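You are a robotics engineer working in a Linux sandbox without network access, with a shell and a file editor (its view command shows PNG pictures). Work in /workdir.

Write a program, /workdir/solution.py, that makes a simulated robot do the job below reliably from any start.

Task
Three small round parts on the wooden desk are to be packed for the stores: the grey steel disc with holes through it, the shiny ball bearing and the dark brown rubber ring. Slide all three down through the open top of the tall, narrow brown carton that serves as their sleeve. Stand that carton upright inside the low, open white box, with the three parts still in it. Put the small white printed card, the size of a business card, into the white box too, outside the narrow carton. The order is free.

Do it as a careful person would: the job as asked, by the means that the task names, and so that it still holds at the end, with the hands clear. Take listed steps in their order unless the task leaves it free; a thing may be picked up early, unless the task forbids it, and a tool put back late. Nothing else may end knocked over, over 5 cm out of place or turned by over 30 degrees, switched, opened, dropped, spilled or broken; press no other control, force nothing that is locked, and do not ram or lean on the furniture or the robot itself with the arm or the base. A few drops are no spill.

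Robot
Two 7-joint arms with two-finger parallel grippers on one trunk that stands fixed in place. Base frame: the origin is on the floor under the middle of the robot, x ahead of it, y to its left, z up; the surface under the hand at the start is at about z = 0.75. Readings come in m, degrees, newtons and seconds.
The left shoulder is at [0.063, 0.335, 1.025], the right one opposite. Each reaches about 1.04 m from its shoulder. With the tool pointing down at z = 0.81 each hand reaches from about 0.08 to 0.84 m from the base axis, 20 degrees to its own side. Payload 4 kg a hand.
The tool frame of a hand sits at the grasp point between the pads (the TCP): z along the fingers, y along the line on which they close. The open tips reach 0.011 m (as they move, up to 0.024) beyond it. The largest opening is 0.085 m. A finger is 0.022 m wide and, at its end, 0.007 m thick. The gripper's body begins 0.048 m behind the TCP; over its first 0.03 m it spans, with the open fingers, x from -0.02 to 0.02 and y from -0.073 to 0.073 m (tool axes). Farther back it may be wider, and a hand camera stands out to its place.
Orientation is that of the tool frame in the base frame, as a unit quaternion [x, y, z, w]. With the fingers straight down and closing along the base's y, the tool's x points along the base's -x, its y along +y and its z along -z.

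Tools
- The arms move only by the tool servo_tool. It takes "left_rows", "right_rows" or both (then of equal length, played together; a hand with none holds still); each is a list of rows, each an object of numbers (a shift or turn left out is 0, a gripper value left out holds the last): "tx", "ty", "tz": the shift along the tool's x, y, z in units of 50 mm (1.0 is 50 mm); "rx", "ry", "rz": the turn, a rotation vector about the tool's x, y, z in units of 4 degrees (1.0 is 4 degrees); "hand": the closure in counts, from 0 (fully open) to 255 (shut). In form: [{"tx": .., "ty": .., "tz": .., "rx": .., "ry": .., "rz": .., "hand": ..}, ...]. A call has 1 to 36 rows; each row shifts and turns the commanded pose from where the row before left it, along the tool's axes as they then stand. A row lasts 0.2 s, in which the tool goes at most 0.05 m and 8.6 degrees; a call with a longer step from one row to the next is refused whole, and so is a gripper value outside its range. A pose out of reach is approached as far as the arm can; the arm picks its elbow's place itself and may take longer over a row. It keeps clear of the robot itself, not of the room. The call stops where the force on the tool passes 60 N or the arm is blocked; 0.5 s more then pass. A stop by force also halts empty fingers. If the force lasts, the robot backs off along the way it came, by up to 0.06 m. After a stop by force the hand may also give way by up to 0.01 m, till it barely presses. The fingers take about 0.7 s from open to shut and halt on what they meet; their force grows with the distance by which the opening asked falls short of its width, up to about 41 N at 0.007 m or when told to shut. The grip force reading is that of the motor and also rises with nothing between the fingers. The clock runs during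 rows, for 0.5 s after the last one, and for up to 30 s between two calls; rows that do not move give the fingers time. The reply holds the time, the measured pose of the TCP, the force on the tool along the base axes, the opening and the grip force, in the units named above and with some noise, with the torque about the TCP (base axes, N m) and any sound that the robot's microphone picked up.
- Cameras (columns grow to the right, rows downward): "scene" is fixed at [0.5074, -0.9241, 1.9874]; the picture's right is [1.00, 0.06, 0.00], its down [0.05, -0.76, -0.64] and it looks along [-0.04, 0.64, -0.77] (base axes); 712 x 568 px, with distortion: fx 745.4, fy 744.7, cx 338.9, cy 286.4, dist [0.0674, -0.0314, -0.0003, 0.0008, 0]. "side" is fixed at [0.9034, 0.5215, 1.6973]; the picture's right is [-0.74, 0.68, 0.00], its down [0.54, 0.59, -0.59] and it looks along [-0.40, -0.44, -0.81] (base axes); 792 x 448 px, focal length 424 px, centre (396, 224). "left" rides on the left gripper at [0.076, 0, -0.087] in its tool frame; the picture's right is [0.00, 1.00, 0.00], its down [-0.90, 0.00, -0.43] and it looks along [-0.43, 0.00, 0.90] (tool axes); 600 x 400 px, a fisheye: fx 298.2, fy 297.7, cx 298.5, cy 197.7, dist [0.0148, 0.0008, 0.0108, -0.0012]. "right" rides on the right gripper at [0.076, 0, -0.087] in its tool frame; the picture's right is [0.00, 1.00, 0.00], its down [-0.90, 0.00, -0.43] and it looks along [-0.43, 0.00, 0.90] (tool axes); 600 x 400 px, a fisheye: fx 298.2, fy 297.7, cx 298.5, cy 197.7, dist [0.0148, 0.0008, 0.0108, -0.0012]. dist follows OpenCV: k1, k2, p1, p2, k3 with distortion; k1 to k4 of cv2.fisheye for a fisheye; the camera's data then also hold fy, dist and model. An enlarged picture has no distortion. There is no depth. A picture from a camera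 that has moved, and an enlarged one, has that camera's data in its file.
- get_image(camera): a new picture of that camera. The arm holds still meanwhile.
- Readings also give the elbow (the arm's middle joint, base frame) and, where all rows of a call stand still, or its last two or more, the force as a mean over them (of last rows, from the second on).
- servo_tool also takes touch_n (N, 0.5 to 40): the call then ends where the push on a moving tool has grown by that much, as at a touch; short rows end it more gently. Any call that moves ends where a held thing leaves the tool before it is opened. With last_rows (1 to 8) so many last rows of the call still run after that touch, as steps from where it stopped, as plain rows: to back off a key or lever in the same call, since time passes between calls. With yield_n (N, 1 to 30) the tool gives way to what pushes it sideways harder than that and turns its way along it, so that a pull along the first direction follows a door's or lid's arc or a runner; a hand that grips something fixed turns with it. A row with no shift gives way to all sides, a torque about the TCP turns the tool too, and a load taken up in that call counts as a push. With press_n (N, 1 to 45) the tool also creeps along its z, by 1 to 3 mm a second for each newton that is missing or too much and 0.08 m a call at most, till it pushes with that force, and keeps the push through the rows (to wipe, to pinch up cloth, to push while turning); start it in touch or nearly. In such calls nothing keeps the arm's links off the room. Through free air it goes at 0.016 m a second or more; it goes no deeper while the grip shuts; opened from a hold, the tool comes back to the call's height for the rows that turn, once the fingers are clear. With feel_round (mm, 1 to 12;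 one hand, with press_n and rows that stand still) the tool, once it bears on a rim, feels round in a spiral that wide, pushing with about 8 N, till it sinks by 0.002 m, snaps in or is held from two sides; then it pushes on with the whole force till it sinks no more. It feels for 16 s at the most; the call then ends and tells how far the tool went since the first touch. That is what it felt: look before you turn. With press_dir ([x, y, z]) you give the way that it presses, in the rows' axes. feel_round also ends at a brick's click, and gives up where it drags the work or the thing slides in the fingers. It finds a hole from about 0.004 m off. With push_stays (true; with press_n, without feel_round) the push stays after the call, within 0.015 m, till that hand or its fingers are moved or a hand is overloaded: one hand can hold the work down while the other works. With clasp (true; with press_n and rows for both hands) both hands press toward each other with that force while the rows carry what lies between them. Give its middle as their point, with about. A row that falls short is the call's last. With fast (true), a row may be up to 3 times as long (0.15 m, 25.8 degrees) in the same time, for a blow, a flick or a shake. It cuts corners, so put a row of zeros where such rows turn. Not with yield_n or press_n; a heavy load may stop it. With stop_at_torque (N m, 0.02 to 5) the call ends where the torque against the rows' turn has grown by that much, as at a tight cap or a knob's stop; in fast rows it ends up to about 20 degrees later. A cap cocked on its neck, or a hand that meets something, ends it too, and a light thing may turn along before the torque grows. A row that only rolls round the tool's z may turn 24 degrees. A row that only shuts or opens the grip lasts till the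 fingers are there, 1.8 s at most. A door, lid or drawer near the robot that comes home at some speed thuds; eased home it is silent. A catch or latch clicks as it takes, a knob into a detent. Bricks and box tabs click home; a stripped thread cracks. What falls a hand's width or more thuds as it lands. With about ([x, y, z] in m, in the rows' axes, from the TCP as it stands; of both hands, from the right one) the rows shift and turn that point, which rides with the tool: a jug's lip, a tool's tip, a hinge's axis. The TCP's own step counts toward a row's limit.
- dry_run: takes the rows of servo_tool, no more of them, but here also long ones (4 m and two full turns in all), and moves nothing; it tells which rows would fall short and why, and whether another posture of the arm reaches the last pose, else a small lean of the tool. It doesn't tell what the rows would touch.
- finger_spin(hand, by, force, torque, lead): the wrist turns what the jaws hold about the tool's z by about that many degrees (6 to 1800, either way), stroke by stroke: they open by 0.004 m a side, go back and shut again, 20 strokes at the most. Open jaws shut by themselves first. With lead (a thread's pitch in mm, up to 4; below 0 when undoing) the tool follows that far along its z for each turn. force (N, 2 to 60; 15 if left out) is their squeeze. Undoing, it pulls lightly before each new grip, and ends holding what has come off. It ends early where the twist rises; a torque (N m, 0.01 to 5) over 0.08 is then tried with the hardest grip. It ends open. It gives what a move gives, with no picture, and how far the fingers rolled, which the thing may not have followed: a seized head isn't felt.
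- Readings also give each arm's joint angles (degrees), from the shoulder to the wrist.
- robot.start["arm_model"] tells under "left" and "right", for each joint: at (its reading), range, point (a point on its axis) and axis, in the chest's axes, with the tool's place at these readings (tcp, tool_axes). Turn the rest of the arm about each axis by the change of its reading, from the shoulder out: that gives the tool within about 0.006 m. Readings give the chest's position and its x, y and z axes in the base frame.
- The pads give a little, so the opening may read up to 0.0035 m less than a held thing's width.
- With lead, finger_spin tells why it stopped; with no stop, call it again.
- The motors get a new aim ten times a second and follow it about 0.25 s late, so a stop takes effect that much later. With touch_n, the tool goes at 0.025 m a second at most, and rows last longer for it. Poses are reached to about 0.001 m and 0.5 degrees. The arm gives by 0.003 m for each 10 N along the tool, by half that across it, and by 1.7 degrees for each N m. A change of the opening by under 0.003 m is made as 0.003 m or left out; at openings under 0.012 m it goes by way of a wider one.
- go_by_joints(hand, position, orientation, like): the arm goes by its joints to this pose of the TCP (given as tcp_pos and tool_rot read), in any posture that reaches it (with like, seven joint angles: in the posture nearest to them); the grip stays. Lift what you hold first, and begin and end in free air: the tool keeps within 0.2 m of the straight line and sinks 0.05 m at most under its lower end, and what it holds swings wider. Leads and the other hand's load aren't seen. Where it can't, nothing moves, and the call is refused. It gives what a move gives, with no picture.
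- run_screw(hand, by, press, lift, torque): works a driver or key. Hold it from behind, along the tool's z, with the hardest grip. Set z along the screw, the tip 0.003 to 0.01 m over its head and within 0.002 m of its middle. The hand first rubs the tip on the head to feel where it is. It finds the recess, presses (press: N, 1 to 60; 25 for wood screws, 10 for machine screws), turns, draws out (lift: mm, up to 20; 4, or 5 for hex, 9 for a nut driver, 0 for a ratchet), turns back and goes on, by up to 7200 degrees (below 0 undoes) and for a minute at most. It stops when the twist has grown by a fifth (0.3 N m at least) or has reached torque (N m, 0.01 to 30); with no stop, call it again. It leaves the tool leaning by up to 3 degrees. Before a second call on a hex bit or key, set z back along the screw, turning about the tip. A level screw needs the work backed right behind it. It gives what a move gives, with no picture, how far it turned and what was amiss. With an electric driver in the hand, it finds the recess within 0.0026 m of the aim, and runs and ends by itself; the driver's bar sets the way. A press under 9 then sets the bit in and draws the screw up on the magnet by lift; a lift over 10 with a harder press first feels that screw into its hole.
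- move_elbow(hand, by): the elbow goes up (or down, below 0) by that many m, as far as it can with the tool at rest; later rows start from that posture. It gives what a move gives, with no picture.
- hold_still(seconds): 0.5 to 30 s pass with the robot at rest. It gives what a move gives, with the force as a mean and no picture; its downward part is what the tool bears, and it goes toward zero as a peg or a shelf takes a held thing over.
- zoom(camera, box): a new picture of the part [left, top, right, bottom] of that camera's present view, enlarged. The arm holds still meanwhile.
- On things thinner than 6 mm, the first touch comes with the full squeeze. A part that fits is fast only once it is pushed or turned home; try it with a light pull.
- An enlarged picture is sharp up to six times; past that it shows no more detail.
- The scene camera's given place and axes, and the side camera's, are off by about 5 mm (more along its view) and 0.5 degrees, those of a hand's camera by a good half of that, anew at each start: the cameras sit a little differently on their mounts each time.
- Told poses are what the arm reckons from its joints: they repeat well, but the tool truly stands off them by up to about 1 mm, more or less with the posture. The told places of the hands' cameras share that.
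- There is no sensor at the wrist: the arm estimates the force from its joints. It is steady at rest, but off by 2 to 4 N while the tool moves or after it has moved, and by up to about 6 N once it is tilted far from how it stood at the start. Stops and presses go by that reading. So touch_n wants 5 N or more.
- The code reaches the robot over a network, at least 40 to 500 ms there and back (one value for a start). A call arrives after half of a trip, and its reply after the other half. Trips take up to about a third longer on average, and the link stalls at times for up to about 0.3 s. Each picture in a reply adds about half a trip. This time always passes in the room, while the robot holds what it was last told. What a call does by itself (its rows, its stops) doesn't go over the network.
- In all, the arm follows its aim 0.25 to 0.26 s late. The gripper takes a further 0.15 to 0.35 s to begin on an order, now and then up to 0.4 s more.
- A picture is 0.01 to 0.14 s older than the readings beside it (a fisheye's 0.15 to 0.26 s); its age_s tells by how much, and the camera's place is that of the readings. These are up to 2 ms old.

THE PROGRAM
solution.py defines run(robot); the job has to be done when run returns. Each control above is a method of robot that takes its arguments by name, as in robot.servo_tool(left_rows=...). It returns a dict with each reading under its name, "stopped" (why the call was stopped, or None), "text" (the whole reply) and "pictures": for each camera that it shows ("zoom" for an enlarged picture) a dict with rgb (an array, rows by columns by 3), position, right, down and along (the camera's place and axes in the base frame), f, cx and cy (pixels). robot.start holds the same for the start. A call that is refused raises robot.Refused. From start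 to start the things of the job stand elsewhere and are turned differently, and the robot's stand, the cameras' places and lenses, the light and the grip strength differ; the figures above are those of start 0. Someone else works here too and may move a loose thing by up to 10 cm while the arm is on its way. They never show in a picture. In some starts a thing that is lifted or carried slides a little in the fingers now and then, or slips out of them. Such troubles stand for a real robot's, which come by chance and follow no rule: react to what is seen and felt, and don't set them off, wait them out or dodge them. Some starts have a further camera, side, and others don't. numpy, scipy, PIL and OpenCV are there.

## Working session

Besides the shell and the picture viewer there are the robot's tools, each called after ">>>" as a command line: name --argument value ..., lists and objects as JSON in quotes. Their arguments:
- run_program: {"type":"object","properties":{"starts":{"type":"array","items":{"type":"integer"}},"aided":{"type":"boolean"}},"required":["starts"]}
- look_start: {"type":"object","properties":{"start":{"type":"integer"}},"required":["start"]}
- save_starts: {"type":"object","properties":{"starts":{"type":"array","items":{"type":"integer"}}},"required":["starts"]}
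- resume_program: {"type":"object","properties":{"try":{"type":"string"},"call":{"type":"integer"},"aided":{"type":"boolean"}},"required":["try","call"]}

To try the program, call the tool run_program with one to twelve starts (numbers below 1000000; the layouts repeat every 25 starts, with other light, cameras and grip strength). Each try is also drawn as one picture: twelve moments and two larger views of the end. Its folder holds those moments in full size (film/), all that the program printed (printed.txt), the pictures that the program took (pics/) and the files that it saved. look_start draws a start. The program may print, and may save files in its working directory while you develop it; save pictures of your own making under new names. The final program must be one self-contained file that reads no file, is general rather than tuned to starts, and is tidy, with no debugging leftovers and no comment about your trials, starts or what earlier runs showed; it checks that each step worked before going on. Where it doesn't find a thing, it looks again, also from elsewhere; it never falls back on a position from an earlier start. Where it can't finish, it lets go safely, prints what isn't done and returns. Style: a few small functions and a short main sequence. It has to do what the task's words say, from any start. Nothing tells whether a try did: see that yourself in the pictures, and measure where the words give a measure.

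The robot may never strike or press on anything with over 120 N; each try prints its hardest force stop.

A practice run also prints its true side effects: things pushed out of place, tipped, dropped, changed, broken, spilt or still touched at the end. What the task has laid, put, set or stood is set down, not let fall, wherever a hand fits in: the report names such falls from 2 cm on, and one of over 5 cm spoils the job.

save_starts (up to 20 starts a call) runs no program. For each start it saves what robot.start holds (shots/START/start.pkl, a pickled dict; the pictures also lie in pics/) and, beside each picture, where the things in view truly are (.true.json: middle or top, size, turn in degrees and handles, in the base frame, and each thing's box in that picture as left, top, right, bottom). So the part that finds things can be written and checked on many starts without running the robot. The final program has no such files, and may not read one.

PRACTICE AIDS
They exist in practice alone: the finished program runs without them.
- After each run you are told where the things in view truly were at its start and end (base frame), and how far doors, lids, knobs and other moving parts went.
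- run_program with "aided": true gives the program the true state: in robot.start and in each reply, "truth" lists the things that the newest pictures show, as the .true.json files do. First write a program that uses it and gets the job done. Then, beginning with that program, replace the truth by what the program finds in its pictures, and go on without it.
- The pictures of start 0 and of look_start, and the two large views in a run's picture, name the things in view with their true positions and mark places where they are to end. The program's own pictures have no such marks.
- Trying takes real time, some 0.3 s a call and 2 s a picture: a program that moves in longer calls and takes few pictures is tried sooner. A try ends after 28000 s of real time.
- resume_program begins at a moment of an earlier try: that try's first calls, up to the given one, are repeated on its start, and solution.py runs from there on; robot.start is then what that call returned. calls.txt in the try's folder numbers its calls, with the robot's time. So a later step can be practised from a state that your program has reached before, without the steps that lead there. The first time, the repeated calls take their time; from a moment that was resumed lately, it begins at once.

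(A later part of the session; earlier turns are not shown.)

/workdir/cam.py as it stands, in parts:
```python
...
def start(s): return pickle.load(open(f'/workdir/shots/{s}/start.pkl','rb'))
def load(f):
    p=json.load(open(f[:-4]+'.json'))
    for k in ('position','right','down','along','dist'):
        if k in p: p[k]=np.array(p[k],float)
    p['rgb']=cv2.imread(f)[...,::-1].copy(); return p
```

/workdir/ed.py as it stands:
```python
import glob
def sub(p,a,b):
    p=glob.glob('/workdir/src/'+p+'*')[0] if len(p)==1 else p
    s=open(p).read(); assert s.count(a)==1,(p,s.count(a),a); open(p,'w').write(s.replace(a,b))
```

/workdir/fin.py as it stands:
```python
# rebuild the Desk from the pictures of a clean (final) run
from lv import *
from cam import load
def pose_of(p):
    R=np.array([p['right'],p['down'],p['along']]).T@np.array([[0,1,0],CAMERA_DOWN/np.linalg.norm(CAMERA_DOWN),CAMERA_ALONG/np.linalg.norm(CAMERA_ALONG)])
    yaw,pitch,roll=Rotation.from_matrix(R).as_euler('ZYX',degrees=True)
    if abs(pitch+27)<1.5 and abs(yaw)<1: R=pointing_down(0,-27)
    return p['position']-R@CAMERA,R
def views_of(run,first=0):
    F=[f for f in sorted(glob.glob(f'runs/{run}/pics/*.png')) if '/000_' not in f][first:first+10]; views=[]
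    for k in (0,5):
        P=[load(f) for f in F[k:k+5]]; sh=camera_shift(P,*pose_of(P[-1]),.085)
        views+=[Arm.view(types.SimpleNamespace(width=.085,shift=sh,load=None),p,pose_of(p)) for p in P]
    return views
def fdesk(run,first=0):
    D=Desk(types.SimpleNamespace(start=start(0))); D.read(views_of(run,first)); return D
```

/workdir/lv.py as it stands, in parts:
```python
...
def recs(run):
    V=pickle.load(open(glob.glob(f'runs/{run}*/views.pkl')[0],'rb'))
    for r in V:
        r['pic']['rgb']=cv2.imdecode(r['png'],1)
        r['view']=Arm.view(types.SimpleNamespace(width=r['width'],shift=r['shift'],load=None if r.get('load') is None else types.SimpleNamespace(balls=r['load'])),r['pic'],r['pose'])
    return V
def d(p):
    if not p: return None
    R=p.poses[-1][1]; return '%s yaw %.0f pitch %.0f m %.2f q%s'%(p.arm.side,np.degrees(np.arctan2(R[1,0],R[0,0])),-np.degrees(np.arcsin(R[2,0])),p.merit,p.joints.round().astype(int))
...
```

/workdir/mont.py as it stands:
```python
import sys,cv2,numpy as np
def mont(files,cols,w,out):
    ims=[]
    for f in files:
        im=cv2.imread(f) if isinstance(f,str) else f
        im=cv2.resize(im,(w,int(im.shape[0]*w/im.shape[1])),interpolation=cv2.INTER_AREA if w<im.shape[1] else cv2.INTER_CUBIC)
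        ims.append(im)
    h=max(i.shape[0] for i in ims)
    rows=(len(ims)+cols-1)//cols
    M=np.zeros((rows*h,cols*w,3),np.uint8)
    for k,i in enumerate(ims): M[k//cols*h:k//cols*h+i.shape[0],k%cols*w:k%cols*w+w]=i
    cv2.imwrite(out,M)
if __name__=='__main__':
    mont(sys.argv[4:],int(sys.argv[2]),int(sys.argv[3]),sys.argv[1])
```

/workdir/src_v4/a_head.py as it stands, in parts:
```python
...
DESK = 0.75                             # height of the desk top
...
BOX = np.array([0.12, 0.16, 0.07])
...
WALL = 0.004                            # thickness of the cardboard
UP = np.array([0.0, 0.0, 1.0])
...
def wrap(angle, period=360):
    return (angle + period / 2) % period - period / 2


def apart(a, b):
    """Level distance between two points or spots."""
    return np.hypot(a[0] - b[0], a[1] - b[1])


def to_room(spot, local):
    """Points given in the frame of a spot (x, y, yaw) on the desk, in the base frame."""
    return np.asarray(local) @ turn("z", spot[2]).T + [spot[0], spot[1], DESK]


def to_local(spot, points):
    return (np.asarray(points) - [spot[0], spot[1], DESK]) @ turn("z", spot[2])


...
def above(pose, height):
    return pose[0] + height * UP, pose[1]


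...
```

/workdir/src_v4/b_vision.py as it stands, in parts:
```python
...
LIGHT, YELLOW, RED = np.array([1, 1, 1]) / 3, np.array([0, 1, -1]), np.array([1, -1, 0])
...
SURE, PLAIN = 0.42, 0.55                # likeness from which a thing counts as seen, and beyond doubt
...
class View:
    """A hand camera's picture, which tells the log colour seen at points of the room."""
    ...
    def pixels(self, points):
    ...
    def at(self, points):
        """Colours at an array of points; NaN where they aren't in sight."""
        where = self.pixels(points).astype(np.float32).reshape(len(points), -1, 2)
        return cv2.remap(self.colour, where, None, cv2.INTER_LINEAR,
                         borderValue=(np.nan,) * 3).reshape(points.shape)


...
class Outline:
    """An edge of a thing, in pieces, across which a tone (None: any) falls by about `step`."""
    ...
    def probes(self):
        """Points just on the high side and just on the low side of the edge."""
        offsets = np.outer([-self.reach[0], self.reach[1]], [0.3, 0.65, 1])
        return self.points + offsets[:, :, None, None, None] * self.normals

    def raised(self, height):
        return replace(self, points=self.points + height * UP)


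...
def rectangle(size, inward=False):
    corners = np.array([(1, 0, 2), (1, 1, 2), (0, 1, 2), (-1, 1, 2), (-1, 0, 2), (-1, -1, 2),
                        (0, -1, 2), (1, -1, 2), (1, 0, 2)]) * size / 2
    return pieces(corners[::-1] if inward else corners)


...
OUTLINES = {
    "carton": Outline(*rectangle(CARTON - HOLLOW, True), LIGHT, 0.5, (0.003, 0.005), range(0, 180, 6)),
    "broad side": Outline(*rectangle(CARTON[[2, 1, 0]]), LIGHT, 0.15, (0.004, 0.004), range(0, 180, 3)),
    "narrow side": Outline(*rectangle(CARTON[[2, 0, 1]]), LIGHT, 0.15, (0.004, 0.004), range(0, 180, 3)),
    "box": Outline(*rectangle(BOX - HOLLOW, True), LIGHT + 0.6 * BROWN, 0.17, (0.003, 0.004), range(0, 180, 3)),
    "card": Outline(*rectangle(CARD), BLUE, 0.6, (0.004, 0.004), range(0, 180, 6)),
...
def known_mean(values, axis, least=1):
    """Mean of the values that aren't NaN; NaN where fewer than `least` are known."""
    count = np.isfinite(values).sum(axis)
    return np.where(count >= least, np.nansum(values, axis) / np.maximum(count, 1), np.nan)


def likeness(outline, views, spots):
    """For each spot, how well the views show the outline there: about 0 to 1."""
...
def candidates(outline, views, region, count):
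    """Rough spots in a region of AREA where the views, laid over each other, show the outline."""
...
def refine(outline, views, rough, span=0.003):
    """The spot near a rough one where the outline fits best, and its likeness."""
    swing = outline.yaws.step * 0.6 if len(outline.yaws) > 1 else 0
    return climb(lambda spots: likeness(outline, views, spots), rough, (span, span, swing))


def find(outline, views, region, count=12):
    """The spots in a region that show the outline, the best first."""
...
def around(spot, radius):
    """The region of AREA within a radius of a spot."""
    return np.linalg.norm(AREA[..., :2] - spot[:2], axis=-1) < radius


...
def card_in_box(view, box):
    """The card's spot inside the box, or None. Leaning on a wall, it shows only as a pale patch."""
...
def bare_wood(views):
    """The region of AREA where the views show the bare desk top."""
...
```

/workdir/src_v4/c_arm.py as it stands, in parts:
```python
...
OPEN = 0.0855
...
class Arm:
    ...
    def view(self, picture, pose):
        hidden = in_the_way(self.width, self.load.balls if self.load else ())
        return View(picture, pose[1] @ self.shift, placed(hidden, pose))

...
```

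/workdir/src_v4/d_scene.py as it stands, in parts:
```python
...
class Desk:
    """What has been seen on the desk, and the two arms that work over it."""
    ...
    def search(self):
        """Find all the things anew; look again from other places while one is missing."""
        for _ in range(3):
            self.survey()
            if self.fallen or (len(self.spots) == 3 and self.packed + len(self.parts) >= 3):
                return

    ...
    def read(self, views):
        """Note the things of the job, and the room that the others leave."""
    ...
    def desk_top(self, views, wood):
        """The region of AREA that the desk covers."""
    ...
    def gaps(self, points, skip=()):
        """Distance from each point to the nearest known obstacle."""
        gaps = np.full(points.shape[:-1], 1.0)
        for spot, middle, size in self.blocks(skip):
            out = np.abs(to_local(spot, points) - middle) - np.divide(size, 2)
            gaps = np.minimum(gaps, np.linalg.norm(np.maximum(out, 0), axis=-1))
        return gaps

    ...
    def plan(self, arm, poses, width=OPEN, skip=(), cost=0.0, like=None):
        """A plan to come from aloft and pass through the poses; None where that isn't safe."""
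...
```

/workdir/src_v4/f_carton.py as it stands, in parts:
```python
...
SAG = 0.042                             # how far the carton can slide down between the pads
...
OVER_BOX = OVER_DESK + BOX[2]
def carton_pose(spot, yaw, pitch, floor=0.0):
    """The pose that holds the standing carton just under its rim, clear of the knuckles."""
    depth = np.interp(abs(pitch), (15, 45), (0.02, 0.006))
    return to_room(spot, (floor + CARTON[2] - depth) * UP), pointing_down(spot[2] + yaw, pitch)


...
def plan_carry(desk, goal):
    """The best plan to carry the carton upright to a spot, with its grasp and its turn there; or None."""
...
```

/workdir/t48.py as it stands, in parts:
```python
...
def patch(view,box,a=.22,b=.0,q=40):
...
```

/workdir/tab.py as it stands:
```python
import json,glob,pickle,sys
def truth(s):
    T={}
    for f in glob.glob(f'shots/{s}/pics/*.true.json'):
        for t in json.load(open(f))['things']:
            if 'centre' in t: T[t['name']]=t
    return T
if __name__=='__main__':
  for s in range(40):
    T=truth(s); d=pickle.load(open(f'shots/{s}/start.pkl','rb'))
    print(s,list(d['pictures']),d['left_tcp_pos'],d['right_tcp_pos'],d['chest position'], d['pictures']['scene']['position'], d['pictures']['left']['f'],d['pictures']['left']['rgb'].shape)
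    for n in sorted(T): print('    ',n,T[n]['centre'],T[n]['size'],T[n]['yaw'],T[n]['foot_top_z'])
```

>>> run_program --starts '[4007,4009,4010,4011]' --aided true

```text
start 4007: the program ran to its end; ended at 578 s after 263 calls; force stops 0; side effects: none; picture: runs/039_start4007/film.png
truly, at the start (base frame, m): threading die middle [0.432, -0.003, 0.757], turned 96.0 degrees; narrow carton middle [0.704, -0.058, 0.835], turned -83.0 degrees; ball bearing middle [0.511, 0.133, 0.756], turned -21.0 degrees; oil seal middle [0.673, -0.175, 0.754], turned -21.0 degrees; small white box top [0.493, -0.172, 0.754], turned 176.0 degrees; supplier card middle [0.67, 0.304, 0.75], turned 17.0 degrees; small white box middle [0.493, -0.172, 0.785], turned 176.0 degrees
truly, at the end (base frame, m): threading die middle [0.507, -0.204, 0.776], turned -123.0 degrees; narrow carton middle [0.491, -0.204, 0.839], turned -95.0 degrees; ball bearing middle [0.482, -0.192, 0.777], turned -4.0 degrees; oil seal middle [0.481, -0.208, 0.795], turned -46.0 degrees; small white box top [0.494, -0.171, 0.754], turned 176.0 degrees; supplier card middle [0.492, -0.131, 0.754], turned 88.0 degrees; small white box middle [0.494, -0.171, 0.785], turned 176.0 degrees
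truly, parts that move: far pedestal top drawer slides from 0 (shut) to 400 (open) mm: 20 at the start, 20 to 20 on the way, 20 at the end; desk chair seat turns from -170 (shut) to 170 (open) degrees: -0 at the start, -0 to -0 on the way, -0 at the end
Done.

start 4009: the program ran to its end; ended at 911 s after 427 calls; force stops 0; side effects: none; picture: runs/039_start4009/film.png
truly, at the start (base frame, m): threading die middle [0.756, 0.03, 0.757], turned -125.0 degrees; narrow carton middle [0.677, -0.114, 0.835], turned -90.0 degrees; ball bearing middle [0.77, -0.103, 0.756], turned -56.0 degrees; oil seal middle [0.651, 0.194, 0.754], turned 169.0 degrees; small white box top [0.537, -0.135, 0.754], turned -162.0 degrees; supplier card middle [0.747, 0.276, 0.75], turned 15.0 degrees; small white box middle [0.537, -0.135, 0.785], turned -162.0 degrees
truly, at the end (base frame, m): threading die middle [0.553, -0.179, 0.776], turned -163.0 degrees; narrow carton middle [0.547, -0.167, 0.839], turned 108.0 degrees; ball bearing middle [0.541, -0.154, 0.777], turned 18.0 degrees; oil seal middle [0.541, -0.175, 0.794], turned 33.0 degrees; small white box top [0.537, -0.135, 0.754], turned -162.0 degrees; supplier card middle [0.519, -0.101, 0.754], turned 110.0 degrees; small white box middle [0.537, -0.135, 0.785], turned -162.0 degrees
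truly, parts that move: far pedestal top drawer slides from 0 (shut) to 400 (open) mm: 20 at the start, 20 to 20 on the way, 20 at the end; desk chair seat turns from -170 (shut) to 170 (open) degrees: -0 at the start, -0 to -0 on the way, -0 at the end
Looking again: the card is not in the left hand
Done.

start 4010: the program ran to its end; ended at 808 s after 436 calls; force stops 0; side effects: none; picture: runs/039_start4010/film.png
truly, at the start (base frame, m): threading die middle [0.453, -0.075, 0.757], turned -11.0 degrees; narrow carton middle [0.538, -0.038, 0.835], turned -147.0 degrees; ball bearing middle [0.484, -0.202, 0.756], turned -50.0 degrees; oil seal middle [0.764, 0.001, 0.754], turned 138.0 degrees; small white box top [0.77, -0.17, 0.754], turned -151.0 degrees; supplier card middle [0.754, 0.213, 0.75], turned 9.0 degrees; small white box middle [0.77, -0.17, 0.785], turned -151.0 degrees
truly, at the end (base frame, m): threading die middle [0.763, -0.148, 0.777], turned 31.0 degrees; narrow carton middle [0.754, -0.14, 0.839], turned 118.0 degrees; ball bearing middle [0.739, -0.135, 0.777], turned 28.0 degrees; oil seal middle [0.796, 0.094, 0.772], turned -150.0 degrees; small white box top [0.77, -0.17, 0.754], turned -151.0 degrees; supplier card middle [0.779, -0.205, 0.754], turned -61.0 degrees; small white box middle [0.77, -0.17, 0.785], turned -151.0 degrees; parts catalogue middle [1.038, -0.111, 0.791], turned -94.0 degrees
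truly, parts that move: desk chair seat turns from -170 (shut) to 170 (open) degrees: -0 at the start, -0 to -0 on the way, -0 at the end; far pedestal top drawer slides from 0 (shut) to 400 (open) mm: 20 at the start, 20 to 20 on the way, 20 at the end
Looking again: the part is not in the left hand
Not done: not all three parts were put into the carton

start 4011: the program ran to its end; ended at 1012 s after 564 calls; force stops 0; side effects: none; picture: runs/039_start4011/film.png
truly, at the start (base frame, m): threading die middle [0.478, 0.031, 0.757], turned 156.0 degrees; narrow carton middle [0.492, -0.102, 0.835], turned 93.0 degrees; ball bearing middle [0.623, 0.105, 0.756], turned -33.0 degrees; oil seal middle [0.588, 0.015, 0.754], turned -12.0 degrees; small white box top [0.578, -0.253, 0.754], turned 121.0 degrees; supplier card middle [0.794, 0.168, 0.75], turned 3.0 degrees; small white box middle [0.578, -0.253, 0.785], turned 121.0 degrees
truly, at the end (base frame, m): threading die middle [0.559, -0.264, 0.777], turned -61.0 degrees; narrow carton middle [0.548, -0.27, 0.839], turned 30.0 degrees; ball bearing middle [0.536, -0.278, 0.778], turned -59.0 degrees; oil seal middle [0.588, -0.153, 0.772], turned -60.0 degrees; small white box top [0.579, -0.254, 0.754], turned 120.0 degrees; supplier card middle [0.604, -0.227, 0.754], turned 31.0 degrees; small white box middle [0.579, -0.254, 0.785], turned 120.0 degrees
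truly, parts that move: far pedestal top drawer slides from 0 (shut) to 400 (open) mm: 20 at the start, 20 to 20 on the way, 20 at the end; desk chair seat turns from -170 (shut) to 170 (open) degrees: -0 at the start, -0 to -0 on the way, -0 at the end
Looking again: the part is not in the left hand
Looking again: the carton is not in the right hand
Not done: not all three parts were put into the carton
```

```bash
cd /workdir && for s in 4010 4011; do grep -B15 -A1 "SETBACK" runs/039_start$s/log.txt | cut -c1-170; grep "TRUTH oil\|TRUTH small" runs/039_start$s/log.txt | cut -c1-150; echo; done
```

```text
[95 198s]    . servo left 7 [0.7624, 0.0037, 0.7747] f [0.7, -0.3, -1.5] w 0.0645 0.2 q [  20   70    0   40  -15   56 -133] 
[96 200s]    . servo left 1 [0.7628, 0.0038, 0.7767] f [-0.2, 1.9, 1.9] w 0.0273 12.1 q [  20   69    0   40  -15   56 -133] 
[97 202s]    . servo left 4 [0.761, 0.0026, 0.8295] f [0.8, 0.3, -2.0] w 0.0273 11.6 q [  20   66    0   38  -15   61 -134] 
[97 202s]       TRUTH oil seal [0.763, -0.001, 0.807] yaw 135.0 tilt 0  in left tool [ 3.8 -0.2 22.6]
[97 202s] > insert_part
[97 202s] LOWWAY part []
[98 205s]    . servo left 11 [0.6613, 0.0399, 1.1204] f [0.3, -0.7, -3.2] w 0.0273 12.1 q [  21   41    2   37  -14   87 -140] 
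[98 205s]       TRUTH oil seal [0.664, 0.037, 1.098] yaw 136.0 tilt 0  in left tool [ 4.   0.8 22.4]
[98 205s] REFUSED go_by_joints it found no way there; nothing moved [ 62.  46.  12.  37.  31.  93. -82.]
[99 208s]    . go_by left 0 [0.5958, -0.0036, 1.1201] f [1.0, -0.1, -0.7] w 0.0273 11.9 q [  41   40    7   38    9   93 -110] 
[99 208s]       TRUTH oil seal [0.604, 0.002, 1.095] yaw 99.0 tilt 35  in left tool [ 3.5  0.  26.8]
[100 210s]    . go_by left 0 [0.554, -0.0873, 1.1211] f [-0.5, 2.9, -0.4] w 0.0213 0.0 q [ 62  45  12  38  32  92 -82] thud, thud
[100 210s] HEARD thud, thud
[100 210s] STOPPED stopped (left hand): the held thing left the tool; the commanded pose is now the measured one
[100 210s]       TRUTH oil seal [0.625, -0.082, 0.772] yaw -172.0 tilt 70 
[100 210s] SETBACK the part is not in the left hand
[100 210s] > survey
[97 202s]       TRUTH oil seal [0.763, -0.001, 0.807] yaw 135.0 tilt 0  in left tool [ 3.8 -0.2 22.6]
[98 205s]       TRUTH oil seal [0.664, 0.037, 1.098] yaw 136.0 tilt 0  in left tool [ 4.   0.8 22.4]
[99 208s]       TRUTH oil seal [0.604, 0.002, 1.095] yaw 99.0 tilt 35  in left tool [ 3.5  0.  26.8]
[100 210s]       TRUTH oil seal [0.625, -0.082, 0.772] yaw -172.0 tilt 70 
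[101 216s]       TRUTH oil seal [0.796, 0.094, 0.772] yaw -150.0 tilt 90 

[88 185s]    . servo left 10 [0.5877, 0.015, 0.8296] f [0.6, -0.6, 1.2] w 0.0639 0.1 q [ 34  47   1  77   7  48 142] 
[90 186s] FIND near part 1 [   0.588    0.015 -178.72 ]err seal [-0.3 -0.1]
[91 188s]    . servo left 2 [0.5861, 0.0144, 0.7991] f [0.9, 0.4, 1.6] w 0.0639 0.1 q [ 34  50   1  78   7  44 141] 
[92 190s]    . servo left 7 [0.5866, 0.0146, 0.7744] f [1.1, -0.8, 1.3] w 0.0639 0.0 q [ 34  52   1  79   8  41 141] 
[93 192s]    . servo left 1 [0.5865, 0.0146, 0.7761] f [2.0, -2.4, 4.0] w 0.0276 12.3 q [ 34  52   1  79   8  41 141] 
[94 194s]    . servo left 4 [0.5879, 0.0156, 0.8298] f [1.1, 0.9, -0.9] w 0.0276 12.5 q [ 34  47   1  77   7  48 142] 
[94 194s]       TRUTH oil seal [0.59, 0.016, 0.808] yaw -14.0 tilt 0  in left tool [ 1.8  0.3 21.8]
[94 194s] > insert_part
[94 194s] LOWWAY part 0.247
[95 196s]    . servo left 6 [0.5873, 0.0153, 0.9979] f [0.0, 0.3, 0.6] w 0.0276 12.2 q [ 34  38   0  62   6  72 145] 
[95 196s]       TRUTH oil seal [0.589, 0.015, 0.974] yaw -14.0 tilt 2  in left tool [ 2.5 -0.3 23.8]
[96 200s]    . servo left 19 [0.5758, 0.0054, 0.9976] f [-2.3, 0.8, 2.6] w 0.0207 0.0 q [ -2  41 -13  87 -61  61 119] thud
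[96 200s] HEARD thud
[96 200s] STOPPED stopped in row 19 (left hand): the held thing left the tool; the commanded pose is now the measured one
[96 200s]       TRUTH oil seal [0.552, -0.068, 0.796] yaw 41.0 tilt 82 
[96 200s] SETBACK the part is not in the left hand
[97 202s]    . servo left 5 [0.5762, 0.0058, 1.1197] f [-2.0, 1.0, 1.0] w 0.0207 0.0 q [ -1  33 -12  77 -56  71 102] 
--
[306 597s] > box_carton
[306 597s] > pick_carton
[307 600s]    . servo right 5 [0.5953, -0.2269, 1.1202] f [-1.1, 0.1, -2.0] w 0.0851 0.0 q [ 14  13   0  85   8  55 -18] 
[308 603s]    . go_by right 0 [0.4904, -0.0992, 1.1203] f [1.5, -0.6, -0.8] w 0.0851 0.1 q [ 27  24  -1  62   0  94 -30] 
[309 604s]    . servo right 1 [0.4906, -0.0995, 1.1202] f [1.5, -0.7, -1.0] w 0.0851 0.1 q [ 27  24  -1  62   0  94 -30] 
[310 605s]    . servo right 4 [0.4907, -0.0995, 1.0001] f [-0.8, -0.6, -0.1] w 0.0851 0.1 q [ 27  26  -2  80   0  73 -30] 
[312 606s] FIND carton 1 [ 0.49  -0.099 89.55 ] 0.91 err rton [0.1 1.3] 0.5
[313 608s]    . servo right 4 [0.4904, -0.099, 0.9497] f [0.5, -0.4, -1.5] w 0.0851 0.0 q [ 27  29  -2  86   1  65 -29] 
[314 611s]    . servo right 13 [0.4902, -0.0991, 0.9005] f [-0.2, 0.3, -0.4] w 0.0851 0.0 q [ 27  32  -2  91   1  57 -29] 
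[315 613s]    . servo right 1 [0.4902, -0.0991, 0.9007] f [-0.1, 0.3, -0.4] w 0.0573 0.0 q [ 27  32  -2  91   1  57 -29] 
[316 614s]    . servo right 1 [0.4902, -0.0991, 0.9006] f [-0.2, 0.3, -0.3] w 0.0531 0.0 q [ 27  32  -2  91   1  57 -29] 
[317 616s]    . servo right 1 [0.4902, -0.0992, 0.9007] f [-0.2, -0.1, -0.3] w 0.0504 0.1 q [ 27  32  -2  91   1  57 -29] 
[318 617s]    . servo right 1 [0.4898, -0.0986, 0.9009] f [0.3, -0.7, -0.4] w 0.0497 6.3 q [ 27  32  -2  91   1  57 -30] 
[319 618s]    . servo right 9 [0.4901, -0.0988, 0.9632] f [0.1, 1.3, -2.0] w 0.0471 0.0 q [ 27  28  -2  85   1  67 -29] 
[319 618s] STOPPED stopped in row 5 (right hand): the held thing left the tool; the commanded pose is now the measured one
[319 618s] SETBACK the carton is not in the right hand
[320 620s]    . servo right 6 [0.4894, -0.0991, 1.1192] f [0.8, 0.1, -1.3] w 0.0471 0.0 q [ 27  25  -2  62   1  94 -29] 
[94 194s]       TRUTH oil seal [0.59, 0.016, 0.808] yaw -14.0 tilt 0  in left tool [ 1.8  0.3 21.8]
[95 196s]       TRUTH oil seal [0.589, 0.015, 0.974] yaw -14.0 tilt 2  in left tool [ 2.5 -0.3 23.8]
[96 200s]       TRUTH oil seal [0.552, -0.068, 0.796] yaw 41.0 tilt 82 
[97 202s]       TRUTH oil seal [0.588, -0.153, 0.772] yaw -60.0 tilt 90 
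```

```bash
cd /workdir && cat > t52.py <<'E'
from lv import *
from mont import mont
ims=[]
for run in ('033_start172','039_start4010','039_start4011'):
    A=[r for r in recs(run) if 'survey' in r['stack'] and 'peer_into_box' not in r['stack']][10:20]
    c=np.array(A[-1]['truth']['oil seal']['centre']); print(run,c,A[-1]['truth']['oil seal'].get('tilt'))
    for r in A[1:5]+A[6:10]:
        p=r['view'].pixels(c).astype(int); im=cv2.copyMakeBorder(r['pic']['rgb'][...,::-1],300,300,300,300,0)
        ims.append(im[p[1]+260:p[1]+340,p[0]+260:p[0]+340])
mont(ims,8,195,'v/ph.png')
E
python3 t52.py; python3 - <<'E'
import glob,re
for f in sorted(glob.glob('/workdir/runs/*/log.txt')):
    L=open(f).read().split('\n')
    for i,l in enumerate(L):
        if 'SETBACK the part is not in' in l and not any('INJ' in m for m in L[i-12:i]):
            who=[m for m in L[:i] if 'FIND near' in m][-1]; w=re.search(r'err (....)',who); 
            if not w: print(f[14:28],'?'); continue
            w=w.group(1).strip(); j=max(k for k in range(i) if 'FIND near' in L[k])
            pre=[re.search(r'tilt (\d+)  in \w+ tool (.*)',m).groups() for m in L[j:i] if re.search(w+r' \[.*tool',m)]
            k=next((k for k in range(i,len(L)) if 'FIND box 10' in L[k]),len(L))
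            post=[m.split(w)[1] for m in L[i-3:k] if 'TRUTH' in m and w+' [' in m]
            print(f[14:28],w,pre,'->',post[-1:] )
E
```

```text
033_start172 [0.66  0.305 0.772] 90
039_start4010 [0.796 0.094 0.772] 90
039_start4011 [ 0.588 -0.153  0.772] 90
019_start80/lo seal [] -> []
022_start76/lo ring [('0', '[ 1.4 -0.3 19.7]'), ('0', '[ 2.2 -0.5 19.8]'), ('0', '[ 1.6 -0.  20.1]'), ('20', '[ 1.9  0.2 19.6]'), ('20', '[ 1.3  0.5 19.6]'), ('5', '[ 1.8 -0.1 19.6]'), ('10', '[ 1.4 -0.2 20.1]'), ('9', '[ 2.7 -0.4 23.6]'), ('24', '[ 3.4  0.5 23.2]'), ('0', '[14.6 19.3 93.3]')] -> [' [0.582, 0.33, 0.756] yaw 78.0 tilt 0  in left tool [14.6 19.3 93.3]']
022_start77/lo die [('0', '[ 1.4 -0.8 19.1]'), ('0', '[ 1.7  0.1 19.4]'), ('18', '[ 2.1  0.6 22.9]'), ('18', '[ 1.9 -0.4 23.2]'), ('3', '[ 1.6 -0.4 23.3]'), ('12', '[ 1.9 -0.1 22.9]'), ('3', '[ 2.  -0.1 23.3]'), ('18', '[ 2.  -0.2 23.2]'), ('3', '[ 1.8  0.4 23.4]'), ('12', '[ 1.4 -0.2 23.1]'), ('5', '[ 2.3 -0.1 25.3]'), ('19', '[ 2.7  0.2 25.2]'), ('4', '[ 2.8  0.6 25.4]'), ('11', '[ 1.8  0.6 25.1]'), ('4', '[ 2.9  0.1 25.1]'), ('19', '[ 2.3 -0.6 24.8]'), ('5', '[ 2.2  0.1 25.2]'), ('9', '[ 3.2 -0.1 27.4]'), ('6', '[ 3.4  0.3 27.9]'), ('22', '[ 3.2 -0.3 27.5]'), ('6', '[ 3.9 -0.3 27.8]'), ('8', '[ 3.4  0.1 27.1]'), ('6', '[ 3.7  0.5 27.5]'), ('22', '[ 3.6 -0.5 27.7]'), ('7', '[ 3.  -0.4 27.6]'), ('8', '[ 2.9  0.5 27.3]'), ('7', '[ 2.8 -0.1 27.3]'), ('22', '[ 2.8 -0.6 27.5]'), ('6', '[ 3.1 -0.4 27.6]'), ('9', '[ 3.6  0.  27.5]'), ('6', '[ 3.1 -0.3 27.7]'), ('22', '[ 3.2  0.6 27.8]'), ('7', '[ 3.7  0.3 27.9]'), ('4', '[ 4.1  0.7 27.9]'), ('11', '[ 3.9  0.1 27.4]'), ('26', '[ 3.8  0.2 28.5]'), ('11', '[ 4.6  0.5 27.9]'), ('4', '[ 3.7 -0.2 28.1]'), ('11', '[ 3.8  0.5 27.6]'), ('26', '[ 4.6  0.1 28.4]'), ('11', '[ 4.5  0.7 27.8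]'), ('4', '[ 3.7  0.1 28.3]'), ('11', '[ 4.3 -0.5 28. ]'), ('26', '[ 3.8 -0.4 28.1]'), ('11', '[ 3.4  0.1 28.2]'), ('4', '[ 3.8  0.1 28.2]'), ('13', '[ 4.7  0.6 28.2]'), ('0', '[12.3  3.5 97.6]')] -> [' [0.579, 0.447, 0.757] yaw -77.0 tilt 0  in left tool [12.3  3.5 97.6]']
024_start95/lo seal [('1', '[ 2.3 -0.5 22.4]')] -> [' [0.504, 0.008, 0.754] yaw 18.0 tilt 0 ']
026_start110/l seal [('0', '[ 4.7  0.2 24.7]'), ('3', '[ 5.1  0.1 26.3]'), ('34', '[ 5.3 -0.7 25.6]')] -> [' [0.789, 0.065, 0.775] yaw -163.0 tilt 92 ']
026_start111/l seal [] -> []
030_start1010/ seal [('1', '[ 3.3  0.4 24. ]'), ('1', '[ 3.6  0.  24.5]'), ('32', '[ 3.9 -0.2 23.7]')] -> [' [0.548, -0.047, 0.759] yaw -82.0 tilt 180 ']
033_start172/l seal [('0', '[ 1.2 -0.3 21. ]')] -> [' [0.66, 0.305, 0.772] yaw -110.0 tilt 90 ']
033_start2016/ seal [('0', '[ 2.8 -0.8 22.4]'), ('0', '[ 2.5 -0.6 22.6]')] -> [' [0.837, 0.088, 0.754] yaw -39.0 tilt 0 ']
033_start2016/ seal [('3', '[ 9.2 -0.2 25.9]'), ('3', '[ 9.9  0.2 25.6]')] -> [' [0.64, 0.091, 0.771] yaw 108.0 tilt 68 ']
039_start4010/ seal [('0', '[ 3.8 -0.2 22.6]'), ('0', '[ 4.   0.8 22.4]'), ('35', '[ 3.5  0.  26.8]')] -> [' [0.796, 0.094, 0.772] yaw -150.0 tilt 90 ']
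039_start4011/ seal [('0', '[ 1.8  0.3 21.8]'), ('2', '[ 2.5 -0.3 23.8]')] -> [' [0.588, -0.153, 0.772] yaw -60.0 tilt 90 ']
```

View /workdir/v/ph.png

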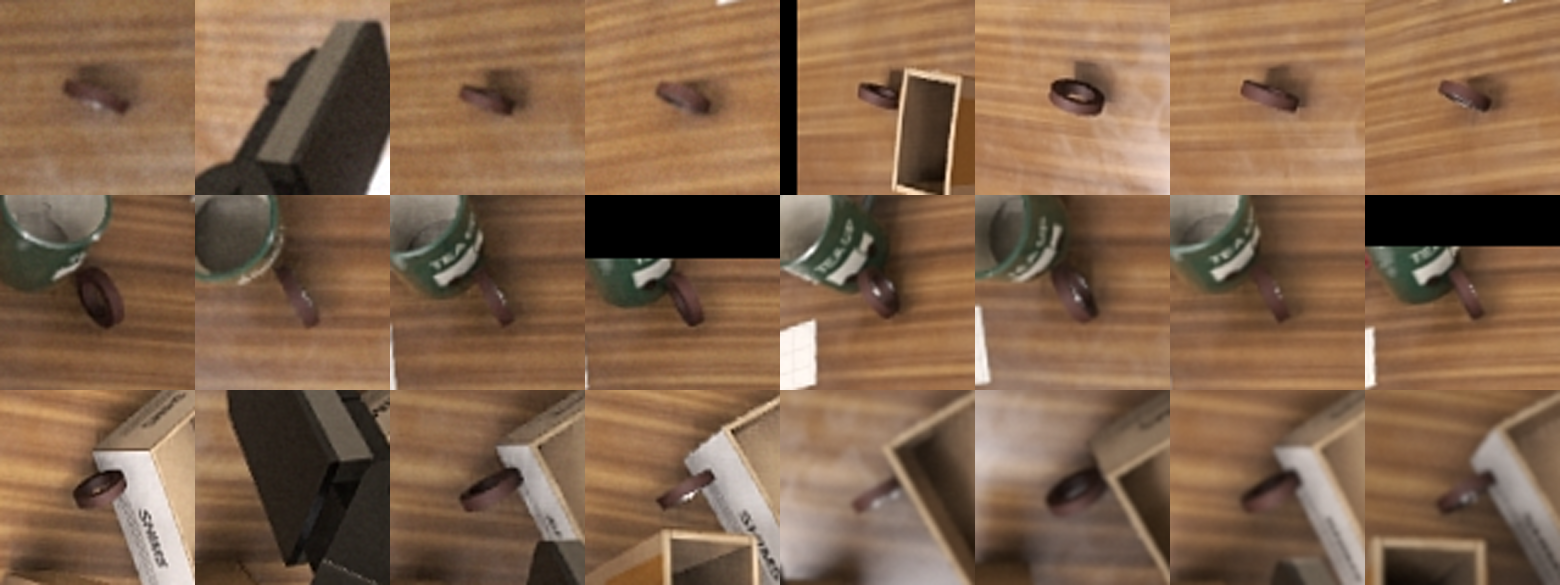

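```bash
cd /workdir && cat > t53.py <<'E'
from lv import *
import sys
def prep(S):
    views=[r['view'] for r in S]; D=Desk(types.SimpleNamespace(start=start(0))); wood=bare_wood(views); top=D.desk_top(views,wood)
    return views, top & ndimage.binary_dilation(wood, iterations=12), S[-1]['truth']['oil seal']
C=[]
for run in ('033_start172','039_start4010','039_start4011'):
    A=[r for r in recs(run) if 'survey' in r['stack'] and 'peer_into_box' not in r['stack']]
    for k in (10,20,30): C.append(prep(A[k:k+10]))
for f in sorted(glob.glob('runs/03[57]*/views.pkl'))[::2]:
    A=[r for r in recs(f.split('/')[1]) if 'survey' in r['stack'] and 'peer_into_box' not in r['stack']]
    C.append(prep(A[-10:]))
for size,tone,step,reach in [([.036,.012,.024],RED-YELLOW,.15,(.005,.01)),([.036,.012,.024],RED-YELLOW-.3*LIGHT,.25,(.005,.01)),([.036,.012,.024],.7*RED-YELLOW-.2*LIGHT,.22,(.005,.012))]:
    O=Outline(*rectangle(size),tone,step,reach,range(0,180,15)); T=[];N=[]
    for views,region,t in C:
        F=[refine(O,views,c) for c in candidates(O,views,region,8)]
        g=[f for f in F if apart(f[0],t['centre'])<.015]
        if t['centre'][2]<.773 : T.append('%.2f/%.0f/%.0f'%(g[0][1],1000*apart(g[0][0],t['centre']),wrap(g[0][0][2]-t['yaw'],180)) if g else '-')
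        n=max([f for f in F if apart(f[0],t['centre'])>.03],key=lambda f:f[1]); N.append((round(float(n[1]),2),n[0][:2].round(2).tolist()))
    print(tone,T,sorted(N)[-4:],flush=True)
E
timeout 570 python3 t53.py; python3 - <<'E'
import glob,re,numpy as np
R={}
for f in sorted(glob.glob('/workdir/runs/*/log.txt')):
    if f[14:17]<'023': continue
    L=open(f).read().split('\n')
    for i,l in enumerate(L):
        w=re.search(r'FIND near.*err (....)',l)
        if not w: continue
        w=w.group(1).strip(); z=[]; lost=False
        for m in L[i+1:i+45]:
            if 'HEARD' in m or 'FIND near' in m or 'INJ' in m or re.search(r' w 0.05',m): lost=any('left the tool' in x for x in L[i+1:L.index(m,i)+2]); break
            x=re.search(w+r' \[.*tool \[(.*)\]',m)
            if x: z.append(float(x.group(1).split()[2]))
        if z: R.setdefault(w,[]).append((z[0],max(z)-z[0],lost))
for k,v in R.items():
    v=np.array(v); print(k,len(v),'z0',np.percentile(v[:,0],[10,50,90]),'slides',np.sort(v[:,1])[-14:].round(1),'lost',v[:,2].sum())
E
```

```text
[ 1 -2  1] ['0.70/2/4', '0.69/2/1', '0.71/3/2', '0.79/2/2', '0.83/1/1', '0.79/2/-2', '0.70/1/-0', '0.67/3/3', '0.75/1/1'] [(0.92, [0.86, 0.45]), (0.93, [0.86, 0.45]), (0.94, [0.81, 0.46]), (0.95, [0.77, 0.49])]
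[ 0.9 -2.1  0.9] ['0.65/2/-3', '0.71/2/-7', '0.67/2/-7', '0.63/1/2', '0.66/1/1', '0.63/1/1', '0.70/1/-1', '0.73/3/2', '0.79/2/2'] [(0.87, [0.81, 0.46]), (0.87, [0.86, 0.45]), (0.9, [0.73, 0.55]), (0.92, [0.77, 0.49])]
[ 0.633 -1.767  0.933] ['0.69/1/-1', '0.72/2/-4', '0.71/2/-5', '0.69/1/1', '0.72/1/1', '0.70/1/0', '0.70/0/-2', '0.71/3/2', '0.76/2/2'] [(0.88, [0.81, 0.46]), (0.88, [0.86, 0.45]), (0.89, [0.81, 0.47]), (0.91, [0.77, 0.49])]
die 108 z0 [17.07 18.6  19.53] slides [1.6 1.6 1.6 1.7 1.8 1.9 2.3 2.5 2.6 3.  3.6 4.2 5.6 6.8] lost 0.0
ring 104 z0 [18.4  19.75 20.7 ] slides [1.1 1.2 1.2 1.3 1.3 1.4 1.4 1.6 2.  3.1 3.7 4.7 5.1 6.7] lost 0.0
seal 113 z0 [21.04 22.6  24.5 ] slides [1.6 1.6 1.7 2.  2.  2.6 2.7 2.8 2.9 3.1 4.1 4.2 4.5 5.2] lost 9.0
```

```bash
cd /workdir && cat > t54.py <<'E'
from fin import *
run='038_start4010'
F=[f.split('/')[-1][:5] for f in sorted(glob.glob(f'runs/{run}/pics/*.png')) if '/000_' not in f]
idx=[i for i in range(len(F)-9) if [f[-1] for f in F[i:i+10]]==list('lllllrrrrr') and int(F[i+9][:3])-int(F[i][:3])<40]
print(idx)
for i in idx[1:4]:
    D=fdesk(run,i); box=D.spots['box']; print(D.spots)
    card=np.array([0.771,-0.132,-151]); end=-np.copysign(0.033,to_local(box,card)[1])
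    goal=np.array([*to_room(box,[0,end,0])[:2],box[2]+90]); c=plan_carry(D,goal); print(goal,c and (d(c[0]),c[1]))
    for yaw,pitch in product(range(0,360,90),(0,-15,15,-30,30,-45)):
        e=carton_pose(goal,yaw,pitch); ps=[above(e,OVER_BOX),e]
        o=[a.side for a in D.arms if D.plan(a,ps,OPEN,['carton'])]
        if o and i==idx[1]: print(yaw,pitch,o)
    feet=np.array([above(carton_pose(goal,0,p),OVER_BOX)[0]-(0.1+SAG)*UP for p in (0,30,45)]); print(D.gaps(feet,['carton']),feet[:,2]-DESK)
E
timeout 570 python3 t54.py
```

```text
[0, 26, 40, 71, 85]
{'box': array([ 0.769, -0.167, 28.706]), 'carton': array([ 0.535, -0.032, 36.   ])}
[  0.785  -0.196 118.706] ('right yaw 29 pitch -30 m 3.35 q[ 17  42   0  39 -30 107 102]', (90, -30))
90 30 ['right']
270 -30 ['right']
270 -45 ['right']
[0.082 0.088 0.094] [0.14  0.147 0.154]
{'box': array([ 0.769, -0.168, 28.294]), 'carton': array([  0.788,  -0.2  , 118.2  ])}
[  0.784  -0.197 118.294] ('right yaw 28 pitch -30 m 4.77 q[  6  42   0  39 -12  72  23]', (270, -30))
[0.082 0.088 0.094] [0.14  0.147 0.154]
{'box': array([ 0.77 , -0.168, 28.913]), 'carton': array([ 0.601,  0.036, -0.787])}
[  0.786  -0.197 118.912] ('right yaw 29 pitch -30 m 3.89 q[ 22  39   0  44 -28  85  67]', (90, -30))
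[0.082 0.088 0.094] [0.14  0.147 0.154]
```

```bash
cd /workdir && cat > t54.py <<'E'
from fin import *
from mont import mont
run='038_start4010'
F=[f for f in sorted(glob.glob(f'runs/{run}/pics/*.png')) if '/000_' not in f]
D=fdesk(run,40); box=D.spots['box']; print(D.spots,D.parts,D.rings)
V=views_of(run,40)
for p in D.parts: print(likeness(OUTLINES['part'],V,p[None]))
for i in (36,50,51):
    s=card_in_box(View(load(F[i])),box); print(F[i],s, s is not None and to_local(box,s))
mont([F[36],F[50],F[51],F[52],F[53],F[54]],3,500,'v/ph.png')
E
timeout 570 python3 t54.py
```

```text
{'box': array([ 0.769, -0.168, 28.294]), 'carton': array([  0.788,  -0.2  , 118.2  ])} [] []
runs/038_start4010/pics/271_right.png [ 0.77  -0.131 28.875] [ 0.019  0.032 28.125]
runs/038_start4010/pics/336_right.png [ 0.766 -0.121 28.294] [ 0.02   0.043 27.544]
runs/038_start4010/pics/342_right.png [  0.756  -0.135 119.438] [  0.005   0.035 118.688]
```

View /workdir/v/ph.png

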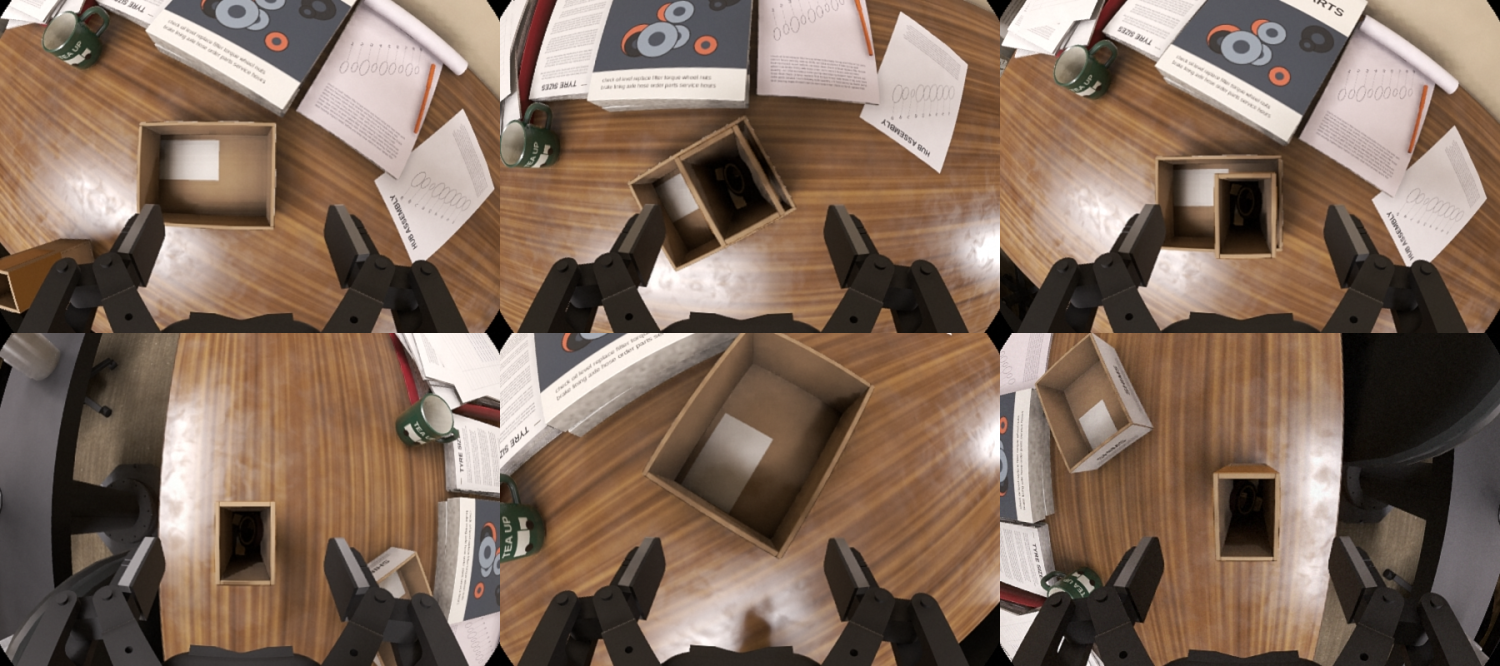

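```bash
cd /workdir && python3 - <<'E'
from ed import sub
sub('b','''    """The card's spot inside the box, or None. Leaning on a wall, it shows only as a pale patch."""
    for spot in find(OUTLINES["card"].raised(WALL), [view], around(box, 0.07)):
        return spot
''','''    """The rough spot where the card, flat or leaning, shows pale against the box's inside; or None."""
''')
sub('d','np.abs(middle[:2]) < BOX[:2] / 2 - 0.02','np.abs(middle[:2]) < BOX[:2] / 2')
sub('b','''    "wide hole":''','''    "ring on edge": Outline(*rectangle([0.036, 0.012, 0.024]), RED - YELLOW, 0.15, (0.005, 0.01),
                            range(0, 180, 15)),
    "wide hole":''')
sub('b','''def card_in_box(''','''def find_ring_on_edge(views, region):
    """The spot where the ring stands on its edge, or None. Bright red things don't count."""
    outline = OUTLINES["ring on edge"]
    for spot in find(outline, views, region, 20):
        red = np.nan_to_num([view.at(to_room(spot, [0.03 * UP])) @ RED for view in views])
        if np.percentile(red, 70) < 0.5 and likeness(outline, views, spot[None]) > PLAIN:
            return spot
    return None


def card_in_box(''')
E
cat > t55.py <<'E'
from lv import *
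import sys
def test(S,name):
    views=[r['view'] for r in S]; D=Desk(types.SimpleNamespace(start=start(0))); wood=bare_wood(views); top=D.desk_top(views,wood)
    region=top & ndimage.binary_dilation(wood, iterations=12); O=OUTLINES['ring on edge']; o=[]
    for spot in find(O,views,region,20):
        red = np.nan_to_num([view.at(to_room(spot, [0.03 * UP])) @ RED for view in views])
        red2 = known_mean(np.array([view.at(to_room(spot, O.probes()[0].reshape(-1,3))) @ RED for view in views]).ravel(),0)
        w=wood[around(spot,.04)].mean()
        o.append('%s%.2f r%.2f/%.2f w%.2f'%('*' if apart(spot,S[-1]['truth']['oil seal']['centre'])<.02 else '',likeness(O,views,spot[None])[0],np.percentile(red,70),red2,w))
    print(name,' | '.join(o),flush=True)
for run in ('033_start172','039_start4010','039_start4011'):
    A=[r for r in recs(run) if 'survey' in r['stack'] and 'peer_into_box' not in r['stack']]
    test(A[10:20],run)
for f in sorted(glob.glob('runs/03[57]*/views.pkl'))[::2]:
    A=[r for r in recs(f.split('/')[1]) if 'survey' in r['stack'] and 'peer_into_box' not in r['stack']]
    test(A[-10:],f[5:18])
E
timeout 570 python3 t55.py
```

```text
033_start172 0.93 r0.50/0.38 w0.57 | 0.89 r0.80/0.69 w0.51 | *0.70 r0.29/0.31 w0.97 | 0.52 r0.01/0.02 w0.56
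039_start4010 0.86 r0.95/0.70 w0.55 | 0.85 r0.27/0.36 w0.57 | 0.81 r0.92/0.59 w0.52 | *0.79 r0.33/0.32 w0.95
039_start4011 0.82 r0.88/0.60 w0.46 | 0.80 r0.20/0.29 w0.54 | 0.71 r0.78/0.49 w0.44 | *0.70 r0.26/0.28 w0.96 | 0.45 r0.01/0.01 w0.58
035_start200/ 0.85 r0.72/0.50 w0.57 | 0.76 r0.22/0.20 w0.57 | 0.52 r0.19/0.05 w0.31 | 0.50 r-0.00/-0.01 w0.52
035_start203/ 0.87 r0.45/0.45 w0.58 | 0.83 r0.81/0.74 w0.53 | 0.75 r0.78/0.45 w0.43 | 0.56 r0.01/0.02 w0.58 | 0.43 r0.04/0.08 w0.32
035_start209/ 0.90 r0.81/0.48 w0.60 | 0.82 r1.00/0.75 w0.59 | 0.80 r0.09/0.09 w0.53 | 0.75 r0.50/0.46 w0.62 | 0.44 r0.26/0.12 w0.37
035_start213/ 0.95 r0.19/0.30 w0.59 | 0.86 r0.83/0.59 w0.50 | 0.54 r0.01/0.03 w0.52 | 0.50 r0.22/0.09 w0.33
035_start219/ 0.87 r0.56/0.34 w0.57 | 0.77 r0.85/0.71 w0.45 | 0.73 r0.79/0.61 w0.58 | 0.69 r0.24/0.34 w0.68 | 0.65 r0.02/0.01 w0.53 | 0.52 r0.09/0.06 w0.36
035_start222/ 0.92 r0.54/0.34 w0.56 | 0.88 r0.90/0.69 w0.53 | 0.75 r0.80/0.53 w0.51 | 0.52 r0.00/-0.00 w0.56
037_start227/ 0.87 r0.81/0.59 w0.51 | 0.82 r0.78/0.47 w0.48 | 0.70 r0.03/-0.01 w0.56 | 0.70 r0.11/0.27 w0.60 | 0.44 r0.07/0.08 w0.23
037_start231/ 0.89 r0.62/0.39 w0.59 | 0.84 r0.79/0.64 w0.47 | 0.69 r0.03/0.04 w0.56
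037_start233/ 0.92 r0.31/0.32 w0.59 | 0.87 r0.91/0.69 w0.47 | 0.63 r0.04/0.05 w0.54 | 0.58 r0.25/0.12 w0.36
037_start237/ 0.85 r0.33/0.33 w0.60 | 0.84 r0.91/0.61 w0.56 | 0.48 r0.04/0.05 w0.51
037_start242/ 0.85 r0.43/0.38 w0.56 | 0.83 r0.78/0.65 w0.50 | 0.67 r0.26/0.46 w0.34 | 0.53 r0.01/0.01 w0.59 | 0.52 r0.07/0.07 w0.30
037_start248/ 0.94 r0.39/0.36 w0.59 | 0.86 r0.79/0.59 w0.46 | 0.80 r0.58/0.54 w0.49 | 0.57 r0.05/0.07 w0.58 | 0.42 r0.17/0.10 w0.41
```

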